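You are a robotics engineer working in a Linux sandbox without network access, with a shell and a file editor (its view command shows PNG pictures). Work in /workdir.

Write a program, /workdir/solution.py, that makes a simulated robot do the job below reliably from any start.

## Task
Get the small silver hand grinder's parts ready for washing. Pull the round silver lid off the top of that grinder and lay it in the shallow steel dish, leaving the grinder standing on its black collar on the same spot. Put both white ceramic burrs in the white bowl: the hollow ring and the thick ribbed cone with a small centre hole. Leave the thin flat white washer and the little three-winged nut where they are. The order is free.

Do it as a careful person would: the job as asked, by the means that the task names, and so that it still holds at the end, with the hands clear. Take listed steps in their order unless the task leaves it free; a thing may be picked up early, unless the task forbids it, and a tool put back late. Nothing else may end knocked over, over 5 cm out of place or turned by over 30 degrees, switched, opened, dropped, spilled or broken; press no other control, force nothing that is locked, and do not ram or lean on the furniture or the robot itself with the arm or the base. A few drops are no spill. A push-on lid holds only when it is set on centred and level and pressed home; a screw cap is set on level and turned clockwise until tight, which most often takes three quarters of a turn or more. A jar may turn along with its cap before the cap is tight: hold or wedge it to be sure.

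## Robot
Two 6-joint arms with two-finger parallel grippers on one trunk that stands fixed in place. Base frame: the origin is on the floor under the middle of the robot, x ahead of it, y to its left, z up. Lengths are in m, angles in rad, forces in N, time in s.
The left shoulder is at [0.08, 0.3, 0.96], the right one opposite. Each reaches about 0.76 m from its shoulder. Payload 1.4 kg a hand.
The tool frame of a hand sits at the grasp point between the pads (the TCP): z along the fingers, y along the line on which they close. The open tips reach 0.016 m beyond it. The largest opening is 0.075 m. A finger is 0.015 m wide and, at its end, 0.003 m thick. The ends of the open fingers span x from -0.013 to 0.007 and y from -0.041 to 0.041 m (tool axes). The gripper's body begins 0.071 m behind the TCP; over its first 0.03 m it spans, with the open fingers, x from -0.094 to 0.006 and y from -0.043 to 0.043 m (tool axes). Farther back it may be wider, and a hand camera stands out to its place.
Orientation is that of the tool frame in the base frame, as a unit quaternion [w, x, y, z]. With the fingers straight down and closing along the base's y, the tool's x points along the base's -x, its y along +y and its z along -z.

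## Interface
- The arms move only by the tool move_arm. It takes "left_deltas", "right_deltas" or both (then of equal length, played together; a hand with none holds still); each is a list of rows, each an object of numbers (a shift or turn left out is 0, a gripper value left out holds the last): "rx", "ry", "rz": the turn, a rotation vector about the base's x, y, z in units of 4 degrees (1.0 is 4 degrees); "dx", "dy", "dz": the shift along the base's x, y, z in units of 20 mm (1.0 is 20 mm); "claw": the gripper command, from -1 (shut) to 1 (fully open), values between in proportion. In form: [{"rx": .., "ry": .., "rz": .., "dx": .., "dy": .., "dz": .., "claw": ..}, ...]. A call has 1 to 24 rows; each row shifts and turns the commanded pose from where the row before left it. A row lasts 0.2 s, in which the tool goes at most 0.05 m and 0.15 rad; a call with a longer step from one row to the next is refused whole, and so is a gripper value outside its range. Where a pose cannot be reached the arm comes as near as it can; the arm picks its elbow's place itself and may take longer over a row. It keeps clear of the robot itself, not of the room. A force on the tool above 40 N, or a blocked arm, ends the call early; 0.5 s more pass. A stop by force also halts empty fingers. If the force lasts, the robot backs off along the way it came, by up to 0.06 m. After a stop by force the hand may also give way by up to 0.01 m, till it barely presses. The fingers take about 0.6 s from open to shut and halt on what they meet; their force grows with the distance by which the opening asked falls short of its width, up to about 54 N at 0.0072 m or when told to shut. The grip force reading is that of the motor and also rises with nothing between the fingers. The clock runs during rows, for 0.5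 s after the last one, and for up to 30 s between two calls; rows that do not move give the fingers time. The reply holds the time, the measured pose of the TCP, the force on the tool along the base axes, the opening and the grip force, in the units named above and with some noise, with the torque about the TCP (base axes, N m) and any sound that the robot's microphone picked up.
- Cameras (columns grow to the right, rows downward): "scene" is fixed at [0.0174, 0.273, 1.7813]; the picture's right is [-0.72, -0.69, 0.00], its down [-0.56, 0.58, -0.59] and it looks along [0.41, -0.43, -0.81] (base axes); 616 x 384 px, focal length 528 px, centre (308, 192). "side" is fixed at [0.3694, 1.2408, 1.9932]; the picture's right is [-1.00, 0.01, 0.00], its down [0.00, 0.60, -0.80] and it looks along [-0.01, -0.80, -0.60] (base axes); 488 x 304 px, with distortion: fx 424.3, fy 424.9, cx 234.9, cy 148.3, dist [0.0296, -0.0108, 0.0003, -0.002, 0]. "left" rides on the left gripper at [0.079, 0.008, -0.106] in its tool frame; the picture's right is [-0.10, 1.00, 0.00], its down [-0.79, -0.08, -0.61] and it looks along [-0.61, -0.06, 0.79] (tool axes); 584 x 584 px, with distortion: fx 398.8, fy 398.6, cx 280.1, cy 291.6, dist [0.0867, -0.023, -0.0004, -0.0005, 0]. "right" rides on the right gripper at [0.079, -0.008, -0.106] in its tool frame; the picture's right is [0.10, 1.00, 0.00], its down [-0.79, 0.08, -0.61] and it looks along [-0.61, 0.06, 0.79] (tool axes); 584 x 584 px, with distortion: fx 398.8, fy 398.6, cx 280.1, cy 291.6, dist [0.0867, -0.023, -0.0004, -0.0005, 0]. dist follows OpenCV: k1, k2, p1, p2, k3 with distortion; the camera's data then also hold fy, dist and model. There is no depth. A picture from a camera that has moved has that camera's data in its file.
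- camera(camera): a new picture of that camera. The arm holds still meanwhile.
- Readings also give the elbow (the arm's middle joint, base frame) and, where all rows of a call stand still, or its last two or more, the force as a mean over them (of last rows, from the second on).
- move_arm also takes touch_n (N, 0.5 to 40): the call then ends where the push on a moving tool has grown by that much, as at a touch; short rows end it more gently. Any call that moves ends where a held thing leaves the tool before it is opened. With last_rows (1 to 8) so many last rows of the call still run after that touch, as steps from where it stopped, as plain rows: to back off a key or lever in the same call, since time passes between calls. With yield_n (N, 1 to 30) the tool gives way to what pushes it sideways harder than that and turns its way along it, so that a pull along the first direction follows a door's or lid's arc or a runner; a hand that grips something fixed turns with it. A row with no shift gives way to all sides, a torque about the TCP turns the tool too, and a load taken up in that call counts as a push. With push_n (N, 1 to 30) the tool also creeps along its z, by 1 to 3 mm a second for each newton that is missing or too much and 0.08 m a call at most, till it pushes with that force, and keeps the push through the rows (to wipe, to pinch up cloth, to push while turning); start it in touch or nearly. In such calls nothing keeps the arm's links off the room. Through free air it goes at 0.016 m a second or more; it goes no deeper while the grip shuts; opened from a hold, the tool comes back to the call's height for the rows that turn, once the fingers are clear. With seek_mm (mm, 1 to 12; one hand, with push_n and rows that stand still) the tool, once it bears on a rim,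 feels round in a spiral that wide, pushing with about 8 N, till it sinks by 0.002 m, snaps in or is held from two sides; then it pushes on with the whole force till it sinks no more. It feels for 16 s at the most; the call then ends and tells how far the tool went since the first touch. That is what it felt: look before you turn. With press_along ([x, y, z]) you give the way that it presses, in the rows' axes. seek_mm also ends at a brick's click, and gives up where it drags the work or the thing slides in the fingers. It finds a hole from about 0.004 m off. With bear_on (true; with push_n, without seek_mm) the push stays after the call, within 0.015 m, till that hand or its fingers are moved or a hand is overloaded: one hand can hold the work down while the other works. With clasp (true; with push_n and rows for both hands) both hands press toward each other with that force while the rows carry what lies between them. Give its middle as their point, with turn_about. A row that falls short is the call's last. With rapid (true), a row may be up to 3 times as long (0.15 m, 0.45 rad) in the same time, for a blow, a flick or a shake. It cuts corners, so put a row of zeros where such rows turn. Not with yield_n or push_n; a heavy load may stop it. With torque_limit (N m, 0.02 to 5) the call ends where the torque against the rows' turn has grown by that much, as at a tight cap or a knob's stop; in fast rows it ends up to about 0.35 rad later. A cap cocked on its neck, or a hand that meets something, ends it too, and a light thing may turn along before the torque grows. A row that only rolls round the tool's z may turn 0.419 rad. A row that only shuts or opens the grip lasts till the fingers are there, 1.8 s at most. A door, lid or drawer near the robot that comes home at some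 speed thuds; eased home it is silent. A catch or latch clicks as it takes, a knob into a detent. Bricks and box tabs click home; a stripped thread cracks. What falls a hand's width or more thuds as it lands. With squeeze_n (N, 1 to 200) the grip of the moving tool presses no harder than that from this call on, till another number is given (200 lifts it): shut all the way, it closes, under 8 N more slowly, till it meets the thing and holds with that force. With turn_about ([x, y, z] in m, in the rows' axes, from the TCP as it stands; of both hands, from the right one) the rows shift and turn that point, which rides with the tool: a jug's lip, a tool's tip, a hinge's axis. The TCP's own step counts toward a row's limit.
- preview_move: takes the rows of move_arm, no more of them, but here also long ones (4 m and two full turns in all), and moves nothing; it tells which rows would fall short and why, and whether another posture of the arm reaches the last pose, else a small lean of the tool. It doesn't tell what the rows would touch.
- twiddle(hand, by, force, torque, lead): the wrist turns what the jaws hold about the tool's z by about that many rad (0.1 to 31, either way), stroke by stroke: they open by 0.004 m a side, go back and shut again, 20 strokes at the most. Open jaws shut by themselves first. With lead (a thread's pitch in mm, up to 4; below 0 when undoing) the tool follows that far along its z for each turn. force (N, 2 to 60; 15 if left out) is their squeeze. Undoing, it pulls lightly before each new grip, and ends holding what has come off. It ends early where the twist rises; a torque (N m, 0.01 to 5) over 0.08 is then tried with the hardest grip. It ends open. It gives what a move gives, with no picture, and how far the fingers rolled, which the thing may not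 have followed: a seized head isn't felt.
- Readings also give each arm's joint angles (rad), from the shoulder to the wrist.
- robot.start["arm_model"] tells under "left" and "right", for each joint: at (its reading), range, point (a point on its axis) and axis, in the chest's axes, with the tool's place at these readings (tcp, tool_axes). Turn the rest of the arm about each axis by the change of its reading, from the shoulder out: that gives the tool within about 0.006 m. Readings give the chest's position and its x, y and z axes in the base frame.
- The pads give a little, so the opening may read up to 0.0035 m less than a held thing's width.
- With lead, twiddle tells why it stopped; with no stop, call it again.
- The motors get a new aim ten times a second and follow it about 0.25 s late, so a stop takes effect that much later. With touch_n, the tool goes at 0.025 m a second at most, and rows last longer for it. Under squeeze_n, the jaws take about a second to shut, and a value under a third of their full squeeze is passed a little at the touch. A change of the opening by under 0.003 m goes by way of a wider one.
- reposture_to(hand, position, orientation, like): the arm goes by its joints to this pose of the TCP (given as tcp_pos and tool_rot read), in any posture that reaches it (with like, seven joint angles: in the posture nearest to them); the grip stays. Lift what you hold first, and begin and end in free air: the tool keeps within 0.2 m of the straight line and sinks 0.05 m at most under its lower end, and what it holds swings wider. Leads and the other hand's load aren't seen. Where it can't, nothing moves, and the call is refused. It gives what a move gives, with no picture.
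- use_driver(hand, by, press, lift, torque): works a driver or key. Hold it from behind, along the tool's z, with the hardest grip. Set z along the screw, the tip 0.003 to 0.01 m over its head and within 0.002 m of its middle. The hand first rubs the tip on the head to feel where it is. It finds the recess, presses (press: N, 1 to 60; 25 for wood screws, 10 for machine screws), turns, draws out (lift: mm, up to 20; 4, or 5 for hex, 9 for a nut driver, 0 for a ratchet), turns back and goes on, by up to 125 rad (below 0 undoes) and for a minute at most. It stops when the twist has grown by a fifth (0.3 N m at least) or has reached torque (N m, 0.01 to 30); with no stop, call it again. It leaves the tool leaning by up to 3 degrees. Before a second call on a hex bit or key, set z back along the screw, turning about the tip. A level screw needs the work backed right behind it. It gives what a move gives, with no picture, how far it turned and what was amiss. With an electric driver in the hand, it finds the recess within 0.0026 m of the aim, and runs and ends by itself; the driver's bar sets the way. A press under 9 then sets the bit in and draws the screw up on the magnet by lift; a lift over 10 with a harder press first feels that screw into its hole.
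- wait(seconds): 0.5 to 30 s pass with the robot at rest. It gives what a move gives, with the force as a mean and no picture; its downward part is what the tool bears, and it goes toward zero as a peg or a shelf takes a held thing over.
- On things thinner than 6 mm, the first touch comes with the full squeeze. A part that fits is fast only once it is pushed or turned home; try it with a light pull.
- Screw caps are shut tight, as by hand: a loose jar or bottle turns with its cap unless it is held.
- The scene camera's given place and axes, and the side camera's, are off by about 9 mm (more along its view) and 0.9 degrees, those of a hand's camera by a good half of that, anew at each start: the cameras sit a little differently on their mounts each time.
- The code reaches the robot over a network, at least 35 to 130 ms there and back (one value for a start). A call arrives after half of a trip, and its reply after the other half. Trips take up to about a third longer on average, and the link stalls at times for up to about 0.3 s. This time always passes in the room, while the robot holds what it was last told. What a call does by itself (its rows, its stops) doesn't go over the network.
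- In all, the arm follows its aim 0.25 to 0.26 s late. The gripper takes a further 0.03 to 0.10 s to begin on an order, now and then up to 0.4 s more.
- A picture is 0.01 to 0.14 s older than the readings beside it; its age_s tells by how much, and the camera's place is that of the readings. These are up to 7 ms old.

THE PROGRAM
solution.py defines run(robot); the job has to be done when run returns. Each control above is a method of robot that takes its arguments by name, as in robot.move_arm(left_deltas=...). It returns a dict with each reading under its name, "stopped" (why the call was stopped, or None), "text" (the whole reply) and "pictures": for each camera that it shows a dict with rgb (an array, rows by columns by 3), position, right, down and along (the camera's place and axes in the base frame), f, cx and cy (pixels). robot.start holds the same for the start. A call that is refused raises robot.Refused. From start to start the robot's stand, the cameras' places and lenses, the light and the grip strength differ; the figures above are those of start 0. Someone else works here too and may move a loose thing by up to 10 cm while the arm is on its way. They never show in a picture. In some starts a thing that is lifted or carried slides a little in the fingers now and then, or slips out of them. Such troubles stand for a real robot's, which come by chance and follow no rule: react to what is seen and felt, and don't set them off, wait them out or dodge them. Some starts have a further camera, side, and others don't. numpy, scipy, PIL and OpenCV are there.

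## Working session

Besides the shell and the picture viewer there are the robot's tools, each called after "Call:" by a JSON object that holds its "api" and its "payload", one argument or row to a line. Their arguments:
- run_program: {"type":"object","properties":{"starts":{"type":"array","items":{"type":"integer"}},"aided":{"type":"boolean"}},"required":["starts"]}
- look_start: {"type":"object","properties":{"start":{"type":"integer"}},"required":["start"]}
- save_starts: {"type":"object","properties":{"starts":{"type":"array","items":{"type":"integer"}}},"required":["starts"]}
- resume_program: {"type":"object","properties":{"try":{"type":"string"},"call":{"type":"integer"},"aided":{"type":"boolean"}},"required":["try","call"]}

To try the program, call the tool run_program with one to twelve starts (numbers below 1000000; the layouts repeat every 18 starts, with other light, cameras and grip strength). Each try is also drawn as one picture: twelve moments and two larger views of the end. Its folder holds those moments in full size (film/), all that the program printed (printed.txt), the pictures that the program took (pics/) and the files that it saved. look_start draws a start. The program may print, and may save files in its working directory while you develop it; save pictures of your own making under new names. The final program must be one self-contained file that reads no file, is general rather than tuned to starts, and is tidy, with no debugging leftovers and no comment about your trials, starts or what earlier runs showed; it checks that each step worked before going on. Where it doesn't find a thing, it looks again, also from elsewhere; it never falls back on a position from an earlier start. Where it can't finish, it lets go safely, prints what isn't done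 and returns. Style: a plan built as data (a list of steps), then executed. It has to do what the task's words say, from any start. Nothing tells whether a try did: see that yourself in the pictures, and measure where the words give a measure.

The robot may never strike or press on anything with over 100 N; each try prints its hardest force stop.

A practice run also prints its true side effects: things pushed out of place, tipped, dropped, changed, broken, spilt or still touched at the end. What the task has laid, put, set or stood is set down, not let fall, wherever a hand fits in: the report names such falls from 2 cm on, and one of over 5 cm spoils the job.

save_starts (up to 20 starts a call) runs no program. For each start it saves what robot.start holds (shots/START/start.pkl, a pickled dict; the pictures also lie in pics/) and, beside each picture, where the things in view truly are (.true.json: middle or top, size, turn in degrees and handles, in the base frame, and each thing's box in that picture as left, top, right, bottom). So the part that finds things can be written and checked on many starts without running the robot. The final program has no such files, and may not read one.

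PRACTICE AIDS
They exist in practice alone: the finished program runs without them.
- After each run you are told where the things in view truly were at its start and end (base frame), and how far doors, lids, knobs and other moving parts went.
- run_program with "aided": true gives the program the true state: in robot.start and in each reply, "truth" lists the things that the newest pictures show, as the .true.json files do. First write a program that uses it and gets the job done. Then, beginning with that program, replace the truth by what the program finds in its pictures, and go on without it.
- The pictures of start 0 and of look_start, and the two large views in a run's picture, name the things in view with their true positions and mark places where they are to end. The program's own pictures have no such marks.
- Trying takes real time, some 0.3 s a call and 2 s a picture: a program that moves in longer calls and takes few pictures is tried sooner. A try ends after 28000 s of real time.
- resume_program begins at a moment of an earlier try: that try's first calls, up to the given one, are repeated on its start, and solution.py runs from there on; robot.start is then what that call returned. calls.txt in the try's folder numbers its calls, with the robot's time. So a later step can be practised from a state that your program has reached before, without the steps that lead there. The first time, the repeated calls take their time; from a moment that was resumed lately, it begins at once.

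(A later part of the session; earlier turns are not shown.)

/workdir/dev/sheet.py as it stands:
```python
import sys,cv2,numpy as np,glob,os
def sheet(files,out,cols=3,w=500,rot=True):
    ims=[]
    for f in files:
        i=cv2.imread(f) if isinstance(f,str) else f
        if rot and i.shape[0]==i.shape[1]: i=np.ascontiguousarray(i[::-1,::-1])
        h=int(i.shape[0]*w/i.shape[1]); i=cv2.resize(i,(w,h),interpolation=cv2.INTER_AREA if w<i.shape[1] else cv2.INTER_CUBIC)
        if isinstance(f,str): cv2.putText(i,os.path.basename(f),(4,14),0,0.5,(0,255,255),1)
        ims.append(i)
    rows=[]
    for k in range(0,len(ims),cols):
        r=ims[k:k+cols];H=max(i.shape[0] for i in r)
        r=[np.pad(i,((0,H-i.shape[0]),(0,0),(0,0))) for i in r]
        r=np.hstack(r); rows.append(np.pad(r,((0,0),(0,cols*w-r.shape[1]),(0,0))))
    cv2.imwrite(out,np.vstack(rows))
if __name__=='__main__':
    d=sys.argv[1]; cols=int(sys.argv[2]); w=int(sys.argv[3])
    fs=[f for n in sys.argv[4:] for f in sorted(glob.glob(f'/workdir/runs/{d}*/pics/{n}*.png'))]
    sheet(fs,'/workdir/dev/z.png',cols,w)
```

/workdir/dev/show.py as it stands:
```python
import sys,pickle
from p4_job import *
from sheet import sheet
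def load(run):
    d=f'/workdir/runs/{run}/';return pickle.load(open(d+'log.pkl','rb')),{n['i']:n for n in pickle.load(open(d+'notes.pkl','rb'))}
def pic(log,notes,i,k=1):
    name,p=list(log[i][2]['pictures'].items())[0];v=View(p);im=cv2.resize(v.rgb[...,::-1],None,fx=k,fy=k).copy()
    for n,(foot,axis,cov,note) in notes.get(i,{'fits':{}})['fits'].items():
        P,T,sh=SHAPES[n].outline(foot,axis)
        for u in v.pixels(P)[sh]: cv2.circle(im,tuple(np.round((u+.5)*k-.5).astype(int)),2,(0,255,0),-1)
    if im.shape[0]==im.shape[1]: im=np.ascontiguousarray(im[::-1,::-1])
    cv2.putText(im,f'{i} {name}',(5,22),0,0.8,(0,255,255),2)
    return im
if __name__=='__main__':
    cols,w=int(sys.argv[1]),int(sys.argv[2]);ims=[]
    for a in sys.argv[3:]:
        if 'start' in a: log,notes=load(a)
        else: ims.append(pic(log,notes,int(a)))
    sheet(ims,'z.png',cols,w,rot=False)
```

```bash
cd /workdir/runs; awk '$1>=47 && $1<=110' 030_start36/trace.txt | grep "look\|goal\|STEP" | cut -c1-200; awk '$1>=144 && $1<=148' 030_start39/trace.txt | grep "move"; cd ../dev;  python3 - <<'E'
import pickle
log=pickle.load(open('/workdir/runs/030_start39/log.pkl','rb'))
for i in range(143,153):
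    r=log[i][2];print(i,log[i][0],r.get('time_s'),r.get('left_tcp_pos'),r.get('left_gripper_width'),[l for l in r['text'].split('\n') if 'heard' in l],[(t['centre'],t['tilt']) for t in r.get('truth',[]) if t['name'].endswith('coffee grinder')])
E
python3 show.py 4 400 030_start39 87 144 148 030_start36 35 030_start27 67 73 154 171 030_start33 135 179
```

```text
 47 look l -3.9 -10.9 3.2 -3.8 -3.3 1.2 | dish 0.82/2 (8 7) grin 0.80/3 (4 10) cone 0.78/2 (1 10) bowl 0.70/0 (2 7) wash 0.64/1 (3 13) t37
 51 look r 6.9 -2.1 -6.8 -2.6 1.1 -2.0 | bowl 0.66/0 (2 6) t40
 55 look l -3.7 -8.8 4.6 -3.2 -4.0 1.3 | cone 0.81/1 (1 10) grin 0.79/0 (4 9) dish 0.69/1 (7 7) wash 0.67/1 (2 14) bowl 0.59/0 (2 7) t42
 59 look l -2.5 -3.0 5.4 -2.4 -4.5 1.1 | cone 0.85/2 (1 10) bowl 0.74/1 (2 7) wash 0.64/1 (1 13) grin 0.61/1 (4 9) cup 0.50/1 (9 7) dish 0.32/1 (7 7) t44
 63 look r 5.4 3.5 -4.0 -2.1 2.1 -2.8 | dish 0.87/1 (7 7) grin 0.80/1 (4 9) bowl 0.72/1 (2 6) wash 0.68/1 (5 14) cone 0.37/0 (1 9) t47
 67 look l -1.4 -2.7 5.9 -2.2 -4.4 1.4 | wash 0.76/0 (-0 16) cone 0.69/0 (1 9) t49
 71 look r 10.3 1.0 -6.4 -0.8 1.2 -2.6 | dish 0.90/0 (7 7) cup 0.70/2 (8 6) grin 0.51/0 (4 9) t51
 72 STEP put the cone burr in the bowl T139
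 72   goal cone [0.54  0.062 0.92 ] yaw -69 pitch 37
 75 look l -7.5 1.8 2.8 -2.7 -5.0 1.0 | cone 0.85/0 (1 9) wash 0.61/0 (1 11) bowl 0.58/5 (2 6) grin 0.56/10 (4 9) cup 0.65/12* (11 31) t54
 77 look l -4.6 1.4 6.9 -2.3 -4.9 0.8 | cone 0.93/3 (1 9) wash 0.70/0 (1 12) cup 0.54/6 (13 41) grin 0.45/1 (4 9) dish 0.38/3 (6 7) t57
 84   goal bowl [0.436 0.034 0.932] yaw -35 pitch 26
 86 look l -2.8 -8.1 5.8 -3.3 -3.8 0.6 | dish 0.80/2 (6 7) wash 0.79/2 (4 11) bowl 0.68/0 (2 6) grin 0.56/1 (4 8) cup 0.49/7 (6 16) t59
 88 look l -3.0 -7.8 4.7 -3.4 -3.7 0.5 | wash 0.76/1 (4 11) bowl 0.72/0 (2 6) dish 0.71/2 (6 6) t61
 94   goal bowl [0.433 0.035 0.93 ] yaw -35 pitch 22
 96 look l -2.2 -7.6 3.7 -3.4 -3.7 0.6 | dish 0.78/0 (6 7) wash 0.73/0 (3 11) bowl 0.70/1 (2 6) grin 0.69/1 (4 8) cup 0.32/1 (6 14) t63
 98 look l -1.7 -6.8 4.1 -3.5 -3.7 0.6 | wash 0.75/1 (4 10) bowl 0.73/1 (2 6) dish 0.72/2 (6 6) t66
108 look l -2.6 -6.7 4.1 -3.5 -3.6 0.6 | wash 0.88/1 (2 11) dish 0.79/1 (6 6) bowl 0.69/0 (2 6) grin 0.63/10 (4 8) t68
147    move l 3.3 0.2 -1.1 0.3 -0.3 0.3 F [ 4.7 -1.8  0.8] w 0.0749
143 wait 264.9 [0.5275, -0.0528, 0.9598] 0.0463 [] [([0.53, -0.071, 0.961], 0)]
144 camera None None None [] [([0.53, -0.071, 0.961], 0)]
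145 move_arm 266.5 [0.528, -0.0532, 0.9601] 0.0749 [] [([0.521, -0.096, 0.958], 26)]
146 wait 268.6 [0.5281, -0.0532, 0.9601] 0.0749 [] [([0.715, -0.143, 0.923], 90)]
147 move_arm 271.0 [0.5142, 0.0083, 0.9881] 0.0749 [] [([0.699, -0.143, 0.924], 90)]
148 camera None None None [] [([0.699, -0.143, 0.924], 90)]
149 move_arm 277.4 [0.4969, 0.0686, 1.0214] 0.0749 [] [([0.699, -0.143, 0.924], 90)]
150 move_arm 280.1 [0.3649, 0.2263, 1.133] 0.0749 [] [([0.699, -0.143, 0.924], 90)]
151 move_arm 280.9 [0.3649, 0.2264, 1.133] 0.0749 [] [([0.699, -0.143, 0.924], 90)]
152 camera None None None [] [([0.699, -0.143, 0.924], 90)]Traceback (most recent call last):
  File "/workdir/dev/show.py", line 18, in <module>
    else: ims.append(pic(log,notes,int(a)))
                     ~~~^^^^^^^^^^^^^^^^^^
  File "/workdir/dev/show.py", line 7, in pic
    name,p=list(log[i][2]['pictures'].items())[0];v=View(p);im=cv2.resize(v.rgb[...,::-1],None,fx=k,fy=k).copy()
           ~~~~~~~~~~~~~~~~~~~~~~~~~~~~~~~~~~~^^^
IndexError: list index out of range
```

View /workdir/dev/z.png

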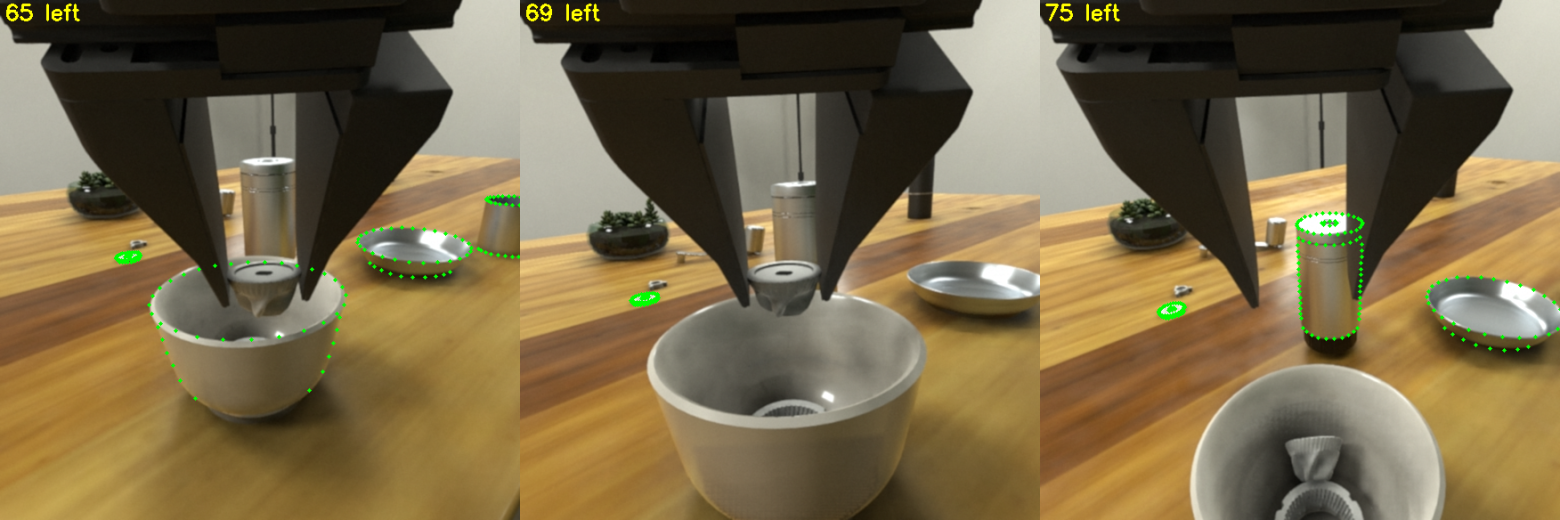

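```bash
cd /workdir/dev; ls; wc -l p1_vision.py p2_world.py p3_arm.py p4_job.py logger.py; cat p4_job.py
```

```text
a1.py
a2.py
a3.py
a4.py
a5.py
a6.py
args.txt
base.py
build.py
data.py
drop.txt
fingerfit.py
fits.pkl
g1.py
g2.py
g3.py
g4.py
gfits.pkl
kin.py
logger.py
m0.png
m1.png
m2.png
montage.py
mounts.pkl
objfit.py
old
old19_p4.py
old22_p1.py
old22_p2.py
old22_p4.py
old23_p4.py
old24_p1.py
old24_p2.py
old24_p3.py
old24_p4.py
old2_p4.py
old3_p4.py
old_p3.py
old_p4.py
p1_vision.py
p2_world.py
p3_arm.py
p4_job.py
poses.pkl
refit.py
rep.sh
resume.txt
sheet.py
show.py
sol_keep.py
sum.sh
t1.py
t1.txt
t10.py
t11.py
t12.py
t13.py
t14.py
t15.py
t16.py
t17.py
t18.py
t19.py
t2.py
t20.py
t21.py
t22.py
t23.py
t24.py
t25.py
t26.py
t27.py
t28.py
t29.py
t3.py
t30.py
t31.py
t32.py
t33.py
t34.py
t35.py
t36.py
t37.py
t38.py
t39.py
t4.py
t40.py
t41.py
t5.py
t6.py
t7.py
t8.py
t9.py
tests.py
tri.py
vis0.py
x1.py
x2.py
x3.py
x4.py
x5.py
x6.py
x7.py
x8.py
z.png
z_cone.png
z_lid.png
z_ring.png
  374 p1_vision.py
  184 p2_world.py
  183 p3_arm.py
  752 p4_job.py
  127 logger.py
 1620 total
from p3_arm import *  #DEV


def cloud(*parts):
    """Points all over convex parts, each given by its corners in mm."""
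    points = np.vstack([np.linspace(a, b, int(np.linalg.norm(np.subtract(a, b)) / 2) + 2)
                        for part in parts for a, b in combinations(part, 2)])
    corners = np.vstack(parts)
    return np.vstack([corners, points[np.unique(np.rint(points / 6), axis=0, return_index=True)[1]]]) * MM


# Cuts through a finger: x of its back edge, z there and at its straight edge, and its thickness.
CUTS = ((-7, 12, 16, 3), (-29, -14, -14, 8), (-45, -32, -32, 16), (-88, -54, -54, 23))
FINGER_CLOUD = cloud(*[[(x, y, z) for back, z_back, z_edge, thick in pair for x, z in ((back, z_back), (7, z_edge)) for y in (0, thick)]
                       for pair in zip(CUTS, CUTS[1:])])
TIP = np.array([7, 0, 16]) * MM
FROM_WRIST = np.array([44, 0, 240]) * MM    # the way from the wrist's hinge to the tool
WRIST_PLAY = 0.7 * DEG, 2.5 * DEG           # how far it nods unread between two looks: mostly, and at times


def palm_cloud(lens):
    housing = np.array(list(product((-11, 11), (-11, 11), (-24, 0)))) @ turn([0, -37.5 * DEG, 0]).T
    return cloud(list(product((-94, 6), (-43, 43), (-66, -88))), list(product((-72, -16), (-26, 26), (-88, -200))),
                 [(0, 0, -118), lens / MM + [0, 0, -12]], housing + lens / MM)


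# How a thing is taken: the point of the pads on its axis, the height of the tips over its foot, its width and the squeeze.
Grip = namedtuple('Grip', 'pad tips width squeeze')
GRIPS = {'ring': Grip(np.array([1, 0, 7]) * MM, 3 * MM, 38 * MM, 20),
         'cone': Grip(np.array([1, 0, 7]) * MM, 3 * MM, 28 * MM, 20),
         'lid': Grip(np.array([1, 0, 7]) * MM, 3 * MM, 47 * MM, 25),
         'grinder': Grip(np.array([1, 0, 11]) * MM, 45 * MM, 46.5 * MM, 200)}
LID_FOOT = 93 * MM          # on the grinder
PULL_GRIP = Grip(np.array([7, 0, 12]) * MM, LID_FOOT + 7.5 * MM, 47 * MM, 200)    # lower, the tips pinch the body too
HOLD_PITCH = 65 * DEG       # steeper, the holding fingers stand in the way of the pulling ones
SKIM = 10 * MM              # how high the grinder is carried
GAP = 14 * MM               # how much wider than a thing the fingers are opened for it
BERTH = 0.04                # the room kept on long moves, over which the readings' error changes
HOVER, CLEAR, NEAR = 0.07, 0.045, 0.025   # counted back along the fingers: the first look, the straight stretch, the last look


def gripping(grip, foot, yaw, pitch):
    axes = leaning(*np.broadcast_arrays(yaw, pitch))
    return pose_of(foot - (axes @ grip.pad) * [1, 1, 0] + UP * (grip.tips - (axes @ TIP)[..., 2:]), axes)


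def grid(*ranges):
    return [axis.ravel() for axis in np.meshgrid(*ranges)]


def heading(way):
    return np.arctan2(way[..., 1], way[..., 0])


def narrowed(room, measure):
    """Rooms cut down to a further measure, which is taken only where there is some room left."""
    room, good = room.copy(), np.flatnonzero(room > 0)
    for some in np.array_split(good, len(good) // 300 + 1) if len(good) else ():
        room[some] = np.minimum(room[some], measure(some))
    return room


def cheapest(poses, costs, judge, enough):
    """The pose with the most room less cost, and that merit. judge() gives the room at some poses."""
    best, merit = None, -np.inf
    for some in np.array_split(np.argsort(costs), len(costs) // 120 + 1):
        if enough - costs[some[0]] <= merit:
            break
        room = np.minimum(judge(poses[some]), enough)
        merits = np.where(room > 2 * MM, room - costs[some], -np.inf)
        if merits.max() > merit:
            best, merit = poses[some[merits.argmax()]], merits.max()
    return best, merit


def toll(room):
    return np.where(room > 3 * MM, (0.015 / np.clip(room, 3 * MM, 0.03)) ** 2, np.inf)


class Job:
    """What the robot knows and does. The left hand holds the grinder, the right one pulls its lid."""

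    def __init__(self, robot):
        self.left, self.right = self.arms = [Arm(robot, name, self.hear) for name in ('left', 'right')]
        self.world = World([arm.eye for arm in self.arms])
        self.palms = {arm: palm_cloud(arm.eye.told[0]) for arm in self.arms}
        self.looked = {arm: arm.read for arm in self.arms}
        self.wood = []          # spots seen to be on the table
        self.loads = {}         # for a hand, the name of what it holds and the pose of that in the tool frame
        self.inside = {}        # for a thing, the vessel that it lies in
        self.lost = set()       # things that got away and have not been seen since
        self.unsure = set()     # things that are not where the pictures could confirm them
        self.lid_on = True
        self.higher = 0.0       # how much higher the lid is taken since it has held fast
        self.home = None        # the grinder's pose before it was touched
        self.away = False       # whether it has been carried off from there

    def hear(self, reply):
        for arm in self.arms:
            arm.note(reply)
        for arm, (name, _) in list(self.loads.items()):
            if arm.opening < 0.008:
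                self.lose(name, self.held_pose(arm)[:3, 3])
                del self.loads[arm]
                raise Trouble(f'the {name} has slipped from the {arm.name} hand')

    def lose(self, name, place):
        self.world.put(name, np.r_[place[:2], TABLE], (0.03, 0.03, MM))
        self.world.known.discard(name)
        self.lost.add(name)

    def holder(self, name):
        return next((arm for arm, load in self.loads.items() if load[0] == name), None)

    def free_arms(self, spot):
        return sorted(set(self.arms) - set(self.loads), key=lambda arm: np.linalg.norm(spot - arm.links.points[0]))

    # Seeing

    def masked(self, arm, picture):
        view = View(picture)
        for part in both_fingers(FINGER, arm.opening) + [GRIPPER]:
            view.hide(arm.eye.from_tool(part))
        if arm in self.loads:
            if self.loads[arm][0] != 'grinder':
                self.watch_load(arm, view)
            view.hide(arm.eye.from_tool(self.load_cloud(arm)))
        return view

    def take_in(self, pictures, wanted):
        """Updates the world from a picture of each of some hands."""
        world, views, plays, seen = self.world, {}, {}, {}
        for arm, picture in pictures.items():
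            views[arm.eye] = self.masked(arm, picture)
            read = pose_of(*arm.eye.reading(views[arm.eye]))
            way, swing = np.linalg.norm(difference(self.looked[arm], read).reshape(2, 3), axis=1)
            self.looked[arm], across = read, read[:3, 1]
            world.loosen(arm.name, np.diag(np.repeat([MM + 0.02 * way + 0.005 * swing, 0.3 * DEG + 0.04 * way + 0.035 * swing], 3)))
            plays[arm.name] = np.r_[cross(across, read[:3, :3] @ FROM_WRIST), across][None]
        away = [name for name, _ in self.loads.values() if name not in wanted] + list(self.inside)
        for play in WRIST_PLAY:
            for name, way in plays.items():
                world.loosen(name, way * play)
            seen.update(world.study(views, wanted, away + list(seen)))
            if world.known.intersection(wanted) <= set(seen):
                break
        for arm in self.arms:
            arm.error = world[arm.name]
        LOG.looked(self, list(pictures)[-1], None, seen)  #DEV
        return seen

    def look(self, arm, *wanted):
        self.picture = arm.photo()
        return self.take_in({arm: self.picture}, wanted)

    def watch_load(self, arm, view):
        """Measures how far a small thing has slid down in the fingers."""
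        name, pose = self.loads[arm]
        shape, (axis, foot) = self.world.shapes[name], (np.linalg.inv(pose_of(*arm.eye.mount)) @ pose)[:3, 2:].T
        fits = [Sighting(view, shape, foot - slide * MM * axis, axis) for slide in (0, 4, 8)]
        fit = max(fits, key=lambda fit: fit.score() - 15 * np.linalg.norm(fit.foot - foot))
        if fit.score() > 0.5:
            rise = np.linalg.lstsq(np.c_[fit.x[:3], -axis], foot + axis * shape.height / 2, rcond=None)[0][1]
            self.loads[arm] = name, shifted(pose, pose[:3, 2] * rise)
            print('   slid', name, round(fit.score(), 2), round(rise * 1e3, 1))  #DEV

    def seek(self, name):
        """Looks for a thing from one place after another, first where it was and then all over the table."""
        spots = [self.world[name]] * 3 if name in self.world.known | self.lost else []
        spots += [np.r_[TABLE_MIDDLE + [x, y], TABLE] for x, y in ((0, 0.1), (0, -0.1), (-0.1, 0.25), (-0.1, -0.25))]
        for count, spot in enumerate(spots):
            if count == len(spots) - 4:
                self.world.forget(name)
            arm = (self.free_arms(spot) or [self.right])[-(count == 1)]
            yaw = heading(arm.outward(spot)) + (-1) ** (count // 2) * 20 * DEG
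            try:
                self.travel(arm, self.within_reach(arm, pose_of(spot + turn(UP * yaw) @ [-0.07, 0, 0.15], leaning(yaw, 20 * DEG))))
            except NoWay:
                continue
            if arm not in self.loads:
                arm.claw(WIDEST)
            found = name in self.look(arm, name)
            self.travel(arm, self.rest(arm))
            if found:
                self.lost.discard(name)
                return True
        if name in self.lost:
            self.lose(name, spots[0])
        return False

    def contains(self, arm, vessel, name):
        """Looks down into a vessel, and tells whether a thing is to be seen in it."""
        def within(feet):
            return (np.abs((feet - fit.foot) @ fit.axis - 0.008) < 0.015) & (np.linalg.norm(cross(feet - fit.foot, fit.axis), axis=1) < 0.028)

        spot = self.world[vessel]
        poses = pose_of(spot + UP * 0.11, leaning(np.full(5, heading(arm.outward(spot))), np.arange(20, 41, 5) * DEG))
        self.travel(arm, self.within_reach(arm, poses[np.minimum(arm.slack(poses), 0.008).argmax()]))
        fit = self.look(arm, vessel).get(vessel)
        if not fit:
            return False
        view = self.masked(arm, self.picture)
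        if name in HOLES:
            score = hole_depth(view, fit.foot + 0.021 * fit.axis, fit.axis, HOLES[name])
        else:
            score = max([face.score() for face in search(view, RING_FACE, fit.axis, within, 4)], default=0)
        print('   contains', name, round(float(score), 2))  #DEV
        return score > 0.48

    def lid_shows(self):
        """Whether the hand that holds the grinder sees the lid on top of it."""
        picture = self.left.photo()
        self.watch_grinder(picture)
        axis, foot = (np.linalg.inv(pose_of(*self.left.eye.mount)) @ self.loads[self.left][1])[:3, 2:].T
        view = View(picture)
        clear = [view.snap(*LID_EDGE.outline(foot + proud * axis, axis)[:2], 8)[2].mean() for proud in (0, 4 * MM)]
        print('   lid edge', np.round(clear, 2))  #DEV
        return max(clear) > 0.55

    def watch_grinder(self, picture):
        """Measures how the grinder sits in the holding hand."""
        view, pose, mount = View(picture), self.loads[self.left][1], pose_of(*self.left.eye.mount)
        fits = []
        for swing, slide in product((0, -7, 7, -14, 14), (0, -5, 5, -10, 10, -16)):
            guess = np.linalg.inv(mount) @ pose_of(0, turn([0, swing * DEG, 0])) @ pose @ pose_of(UP * slide * MM, np.eye(3))
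            fits.append(Sighting(view, HELD_GRINDER, guess[:3, 3], guess[:3, 2]))
            if fits[-1].score() > 0.7:
                break
        fit = max(fits, key=Sighting.score)
        if fit.score() > 0.45:
            self.loads[self.left] = 'grinder', self.in_hand(fit.match(self.standing), pose)
        now = self.held_pose(self.left)  #DEV
        print('   held %.2f' % fit.score(), len(fits), 'in hand', fmt(difference(self.first_hold, self.loads[self.left][1])), 'foot', np.round((now[:3, 3] - self.home[:3, 3]) * 1e3, 1), 'tilt', np.round(now[:2, 2] / DEG, 2), LOG.true('grinder'))  #DEV
        return fit.score() > 0.45

    def in_hand(self, fit, guess):
        """A pose in the left tool's frame, shifted and tilted onto a sighting."""
        place, axes = self.left.eye.mount
        return pose_of(place + axes @ fit.foot, turn(cross(guess[:3, 2], axes @ fit.axis)) @ guess[:3, :3])

    def gauge_grinder(self):
        """The held grinder's shift and tilt from how it stood, measured against the picture that was taken then."""
        arm, picture, mount = self.left, self.left.photo(), pose_of(*self.left.eye.mount)
        guess = difference(np.eye(4), np.linalg.inv(self.home_camera) @ moved(arm.read, self.home_error) @ mount)
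        camera = self.home_camera @ moved(np.eye(4), self.backdrop.locate(View(picture), guess))
        arm.error = difference(arm.read, camera @ np.linalg.inv(mount))
        print('   backdrop', fmt(arm.error - self.home_error), 'lead', fmt(arm.lead - self.home_lead))  #DEV
        self.watch_grinder(picture)
        return difference(self.home, self.held_pose(arm))

    # Planning

    def held_pose(self, arm):
        return arm.pose @ self.loads[arm][1]

    def holding(self, poses):
        """The left hand's poses that bring the grinder into the given ones."""
        return poses @ np.linalg.inv(self.loads[self.left][1])

    def load_cloud(self, arm):
        name, pose = self.loads[arm]
        return placed(self.world.shapes[name].solid(np.array([MM, 0, 0]), UP) - [MM, 0, 0], pose)

    def hand_cloud(self, arm, opening):
        return np.vstack(both_fingers(FINGER_CLOUD, opening) + [self.palms[arm]])

    def room(self, arm, poses, opening, ignore=()):
        """For each pose, the least distance from the hand and its load to the table, the things and the other hand."""
        world, other = self.world, self.arms[arm is self.left]
        points = self.hand_cloud(arm, opening)
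        bonus = np.zeros(len(points))
        if arm in self.loads:
            load = self.load_cloud(arm)
            points, bonus = np.vstack([points, load]), np.r_[bonus, np.full(len(load), 4 * MM)]
< truncated lines 391-560 >
...ak
            self.withdraw(arm, HOVER - back)
            goal = None
        raise Trouble(f'the {arm.name} hand does not come to rest at the {name}')

    def withdraw(self, arm, distance=HOVER):
        """Backs out along the fingers."""
        straight = backed(arm.pose, distance - HOVER + CLEAR)
        arm.move(straight, self.within_reach(arm, backed(straight, HOVER - CLEAR)), stride=0.01)

    def grasp(self, arm, name, grip, pose):
        """Shuts the fingers on a thing that has the given pose in the tool frame."""
        opening = arm.opening
        arm.claw(0, squeeze_n=grip.squeeze)
        print('  grasp', name, arm.opening)  #DEV
        if not (0.01 if name in self.world.fallen else grip.width - 0.005) < arm.opening < grip.width + 0.002:
            arm.claw(opening)
            self.withdraw(arm)
            raise Trouble(f'the {name} is not between the fingers')
        self.loads[arm] = name, shifted(pose, [0, -pose[1, 3], 0])

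    def release(self, arm, opening):
        name = self.loads[arm][0]
        self.world.put(name, self.held_pose(arm)[:3, 3], (0.004, 0.004, 0.002))
        del self.loads[arm]
        arm.claw(opening)

    def stow(self, arm):
        """Takes an empty hand out of the way, unless it is so already."""
        if arm not in self.loads and np.linalg.norm(difference(arm.pose, self.rest(arm))[:3]) > 0.04:
            if self.room(arm, arm.pose[None], arm.opening)[0] < 0.02 or arm.pose[2, 3] < TABLE + 0.05:
                self.withdraw(arm)
            self.travel(arm, self.rest(arm))
            arm.claw(WIDEST)
            self.look(arm)

    def carry(self, way):
        """Takes the grinder along a way, upright and just clear of the table."""
        arm = self.left
        for part in np.split(way, np.arange(1, len(way), 5)):
            poses = self.holding(shifted(part, UP * SKIM))
            arm.move(*poses, stride=0.008)
            self.settle(arm, poses[-1], np.array([5, 5, 3]) * MM)
            self.watch_grinder(arm.photo())

    def pick(self, name, vessel):
        """Takes up a thing with the hand that gets at it best and also reaches its vessel."""
        def merit(arm):
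            spot = self.world[vessel] + UP * 0.02
            reach = arm.slack(pose_of(spot, leaning(np.full(5, heading(arm.outward(spot))), np.arange(10, 51, 10) * DEG))).max()
            return self.choose_grip(arm, name)[1] - (reach < 0)

        arm, grip = max(self.free_arms(self.world[name]), key=merit), GRIPS[name]
        self.stow(self.arms[arm is self.left])
        self.approach(arm, name, lambda: self.choose_grip(arm, name)[0], grip.width + GAP, np.array([2, 2.5, 1.5]) * MM)
        arm.photo()  #DEV
        self.grasp(arm, name, grip, np.linalg.inv(arm.pose) @ pose_of(self.world[name], np.eye(3)))
        arm.move(shifted(arm.pose, UP * 0.012), stride=0.008)
        self.withdraw(arm, HOVER - 0.01)
        return arm

    def set_down(self, arm):
        """Puts a load that cannot go where it belongs on the nearest free spot of the table."""
        spots = self.held_pose(arm)[:3, 3] * [1, 1, 0] + np.stack(grid(*[np.arange(-0.2, 0.21, 0.04)] * 2, TABLE), 1)
        free = np.min([self.world.shapes[name].distance(spots - self.world[name]) for name in self.world.known - {self.loads[arm][0]}], 0)
        for spot in sorted(spots[(free > 0.05) & (self.inland(spots) > 0.04)], key=lambda spot: np.linalg.norm(spot - arm.pose[:3, 3])):
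            goal = self.choose_release(arm, spot)[0]
            if goal is not None:
                self.travel(arm, self.lookout(arm, goal))
                self.look(arm)
                arm.move(backed(goal, CLEAR), goal, stride=0.006)
                self.release(arm, arm.opening + 0.008)
                return self.withdraw(arm)

    def lay(self, arm, vessel):
        name, floor = self.loads[arm][0], UP * self.world.shapes[vessel].wall
        self.approach(arm, vessel, lambda: self.choose_release(arm, self.world[vessel] + floor)[0], None, np.array([3, 3, 4]) * MM)
        arm.photo()  #DEV
        self.release(arm, arm.opening + 0.008)
        self.inside[name] = vessel
        self.withdraw(arm)

    # Steps

    def survey(self):
        """Each hand finds its camera's mount from its own fingers, and looks over the table's near edge and then across it."""
        near, needed = {}, {'bowl', 'grinder', 'dish', 'ring', 'cone'}
        for arm in self.arms:
            steep, views, openings = leaning(0, 12 * DEG), [], []
            arm.move(pose_of(np.r_[arm.pose[:2, 3], 1.05], steep), pose_of(np.r_[self.rest(arm)[:2, 3], 1.06], steep))
            for opening in (0.038, WIDEST):
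                arm.claw(opening)
                near[arm] = arm.photo()
                views.append(View(near[arm]))
                openings.append(arm.opening)
            fit = arm.eye.calibrate(views, openings)
            print('  calibrated', fit)  #DEV
            arm.move(self.rest(arm))
        for pictures in ({arm: arm.photo() for arm in self.arms}, near):
            self.take_in(pictures, (needed | {'cup', 'washer'}) - self.world.known)
            self.wood += [self.world.wood(arm.eye, self.masked(arm, picture)) for arm, picture in pictures.items()]
        for name in needed - self.world.known:
            self.seek(name)

    def put_away(self, name, vessel):
        if name in self.lost:
            over = np.linalg.norm(self.world[name] - self.world[vessel]) < 0.09
            arm = self.free_arms(self.world[vessel])[0]
            landed = over and self.contains(arm, vessel, name)
            self.stow(arm)
            self.world.fallen.add(name)
            if landed or not self.seek(name) and over:
                self.inside[name] = vessel
                self.lost.discard(name)
                self.unsure |= set() if landed else {name}
                return
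        for each in (name, vessel):
            if each not in self.world.known and not self.seek(each):
                raise Trouble(f'the {each} is not to be seen')
        arm = self.holder(name) or self.pick(name, vessel)
        self.lay(arm, vessel)
        if not self.contains(arm, vessel, name):
            self.lose(name, self.world[self.inside.pop(name)])
            raise Trouble(f'the {name} is not to be seen in the {vessel}')

    def hold_grinder(self):
        arm, grip = self.left, GRIPS['grinder']
        self.stow(self.right)
        if 'grinder' not in self.world.known and not self.seek('grinder'):
            raise Trouble('the grinder is not to be seen')
        self.approach(arm, 'grinder', self.choose_hold, WIDEST, np.array([1.5, 1.5, 2.5]) * MM)
        fit = self.look(arm, 'grinder').get('grinder')
        if not fit or np.linalg.norm(self.world['grinder'] - self.way[0][:3, 3]) > 0.012:
            raise Trouble('the grinder is not between the fingers')
        self.standing = fit = Sighting(View(self.picture), HELD_GRINDER, fit.foot, fit.axis)
        view = self.masked(arm, self.picture)
        for part in both_fingers(FINGER, grip.width) + both_fingers(FINGER, 0.06):
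            view.hide(arm.eye.from_tool(part))
        view.hide(SHAPES['grinder'].solid(fit.foot, fit.axis), 10)
        self.backdrop = Backdrop(view, fit.foot, fit.axis)
        self.way = shifted(self.way, self.world['grinder'] - self.way[0][:3, 3])
        self.home = self.way[0]
        pose = self.in_hand(fit, np.linalg.inv(arm.pose) @ self.home)
        hand = self.home @ np.linalg.inv(pose)
        self.home_error, self.home_camera = difference(arm.read, hand), hand @ pose_of(*arm.eye.mount)
        self.first_hold = pose  #DEV
        self.grasp(arm, 'grinder', grip, pose)
        self.home_lead = arm.lead
        print('  home error', fmt(self.home_error - arm.error), 'lead', fmt(self.home_lead))  #DEV
        self.away = True

    def pull_lid(self):
        holder, arm, world = self.left, self.right, self.world

        def locate(fit):
            place, axes = arm.eye.pose(fit.view, arm.error)
            self.seat = pose_of(place + axes @ (fit.foot + LID_FOOT * fit.axis), turn(cross(UP, axes @ fit.axis)))
            return self.seat @ shifted(grip, -LID_FOOT * UP)

        def parted():
            return (np.linalg.inv(self.held_pose(holder)) @ self.held_pose(arm))[2, 3]

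        def choose():
            room = self.room(arm, shifted(grip, self.held_pose(holder)[None, :3, 3]), opening, ['grinder'])[0]
            print('   pull room', round(room * 1e3, 1))  #DEV
            return shifted(grip, world['grinder']) if room > 0 else None

        self.carry(self.way[self.progress():])
        if 'lid' in self.lost and not self.lid_shows():
            return self.uncover()
        grip, opening = gripping(PULL_GRIP, UP * self.higher, *self.pull), PULL_GRIP.width + GAP
        world.put('grinder', self.held_pose(holder)[:3, 3], (0.005, 0.005, 0.004))
        self.lost.discard('lid')
        self.approach(arm, 'grinder', choose, opening, np.array([1.5, 2, 1]) * MM, locate)
        arm.photo()  #DEV
        self.grasp(arm, 'lid', PULL_GRIP, np.linalg.inv(arm.pose) @ self.seat)
        seated, lead, level = parted(), arm.lead, {each: each.pose for each in self.arms}
        for _ in range(20):
            for each, rise in ((holder, 0), (arm, 0.006)):
                each.nudge(np.r_[UP * rise, 0.8 * difference(each.pose, level[each])[3:]])
            print('  pull', round((parted() - seated) * 1e3, 1), fmt(difference(level[holder], holder.pose)), fmt(difference(level[arm], arm.pose)), arm.force, holder.force, arm.opening, 'pop' in arm.reply['text'])  #DEV
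            if parted() - seated > 0.016:
                break
        else:
            arm.nudge(lead - arm.lead)
        arm.wait(1)
        if parted() - seated < 0.013:
            self.higher = min(self.higher + MM, 2 * MM)
            arm.move(level[arm], stride=0.004)
            del self.loads[arm]
            arm.claw(opening)
            raise Trouble('the lid does not come off')
        arm.move(shifted(level[arm], UP * max(arm.pose[2, 3] - level[arm][2, 3], holder.pose[2, 3] - level[holder][2, 3] + 0.025)), stride=0.008)
        self.withdraw(arm, HOVER - 0.01)
        holder.move(level[holder], stride=0.004)
        self.uncover()

    def uncover(self):
        self.lid_on, self.world.shapes['grinder'] = False, OPEN_GRINDER
        if self.holder('lid'):
            self.world.known.add('lid')
        elif 'lid' not in self.lost:
            self.lose('lid', self.held_pose(self.left)[:3, 3])

    def progress(self):
        """How far the grinder is along its way."""
        return np.linalg.norm(difference(self.way, self.held_pose(self.left)) * np.repeat([1, 0.1], 3), axis=1).argmin()

    def return_grinder(self):
        self.stow(self.right)
        self.carry(self.way[self.progress()::-1])
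        self.away = False

    def stand_grinder(self):
        """The grinder balances on the tip of its shaft: it is let go only when it is plumb, the table bears it,
        and the arm's joints are as relaxed as before they took its weight, so that the hand does not spring away."""
        arm = self.left
        self.gauge_grinder()
        for tries in range(12):
            goal = self.holding(self.home)
            arm.move(goal, stride=0.003)
            for nudges in range(8):
                miss = difference(self.held_pose(arm), self.home)
                if np.linalg.norm(miss[3:5]) < 0.4 * DEG and miss[2] > -1.5 * MM:
                    break
                arm.nudge(0.7 * difference(arm.pose, goal))
            print('  level', nudges, fmt(-miss))  #DEV
            arm.nudge(self.home_lead - arm.lead)
            arm.wait(0.7)
            miss = self.gauge_grinder()
            if np.linalg.norm(miss[3:5]) < (0.6 + 0.08 * tries) * DEG and miss[2] < (0.8 + 0.15 * tries) * MM:
                break
        p0 = arm.pose  #DEV
        self.release(arm, WIDEST)
        arm.wait(1.5)
        print('  RELEASED', tries, fmt(miss), 'jump', fmt(difference(p0, arm.pose)))  #DEV
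        self.unsure.add('grinder')
        self.withdraw(arm)
        seen = self.look(arm, 'grinder')
        self.stow(arm)
        if ('grinder' in seen or self.seek('grinder')) and np.linalg.norm(self.world['grinder'] - self.home[:3, 3]) < 0.02:
            self.unsure.remove('grinder')

    def recover(self):
        """Lets what was stopped come to rest, and takes the empty hands out of the way."""
        self.left.wait(1.5)
        for arm in self.arms:
            self.stow(arm)

    def give_up(self):
        for arm, (name, _) in list(self.loads.items()):
            if name != 'grinder':
                self.set_down(arm)
                self.stow(arm)

    def finish(self):
        if self.holder('grinder'):
            arm = self.left
            self.unsure.add('grinder')
            arm.move(shifted(arm.pose, UP * (self.home[2, 3] - self.held_pose(arm)[2, 3])), stride=0.003)
            self.release(arm, WIDEST)
        for arm in self.arms:
            self.stow(arm)


def fmt(d): return np.round(d * np.repeat([1e3, 1 / DEG], 3), 1)  #DEV


Step = namedtuple('Step', 'words due action')
PLAN = [
    Step('find the things', lambda job: not job.wood, Job.survey),
    Step('put the ring burr in the bowl', lambda job: 'ring' not in job.inside, lambda job: job.put_away('ring', 'bowl')),
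    Step('put the cone burr in the bowl', lambda job: 'cone' not in job.inside, lambda job: job.put_away('cone', 'bowl')),
    Step('hold the grinder', lambda job: job.lid_on and not job.holder('grinder'), Job.hold_grinder),
    Step('pull the lid off', lambda job: job.lid_on and job.holder('grinder'), Job.pull_lid),
    Step('lay the lid in the dish', lambda job: job.holder('lid') or not (job.lid_on or job.loads or 'lid' in job.inside),
         lambda job: job.put_away('lid', 'dish')),
    Step('bring the grinder back', lambda job: job.holder('grinder') and job.away, Job.return_grinder),
    Step('stand the grinder on its spot', lambda job: job.holder('grinder') and not job.away, Job.stand_grinder),
]
ROUNDS, ATTEMPTS = 3, 2


def run(robot):
    def attempt(action):
        try:
            action(job)
            return True
        except (Trouble, robot.Refused) as trouble:
            print(f'Trouble: {trouble}.')
            return False

    job = Job(robot)
    job = LOG.job(job)  #DEV
    for step in PLAN * ROUNDS:
        if LOG.skips(step.words): continue  #DEV
        for _ in range(ATTEMPTS):
            if step.due(job): LOG.step(job, step.words)  #DEV
            if not step.due(job) or attempt(step.action):
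                break
            any(attempt(Job.recover) for _ in range(3))
        else:
            attempt(Job.give_up)
    attempt(Job.finish)
    for step in PLAN:
        if step.due(job):
            print(f'Not done: {step.words}.')
    for name in sorted(job.unsure):
        print(f'Not confirmed: that the {name} is where it belongs.')
```

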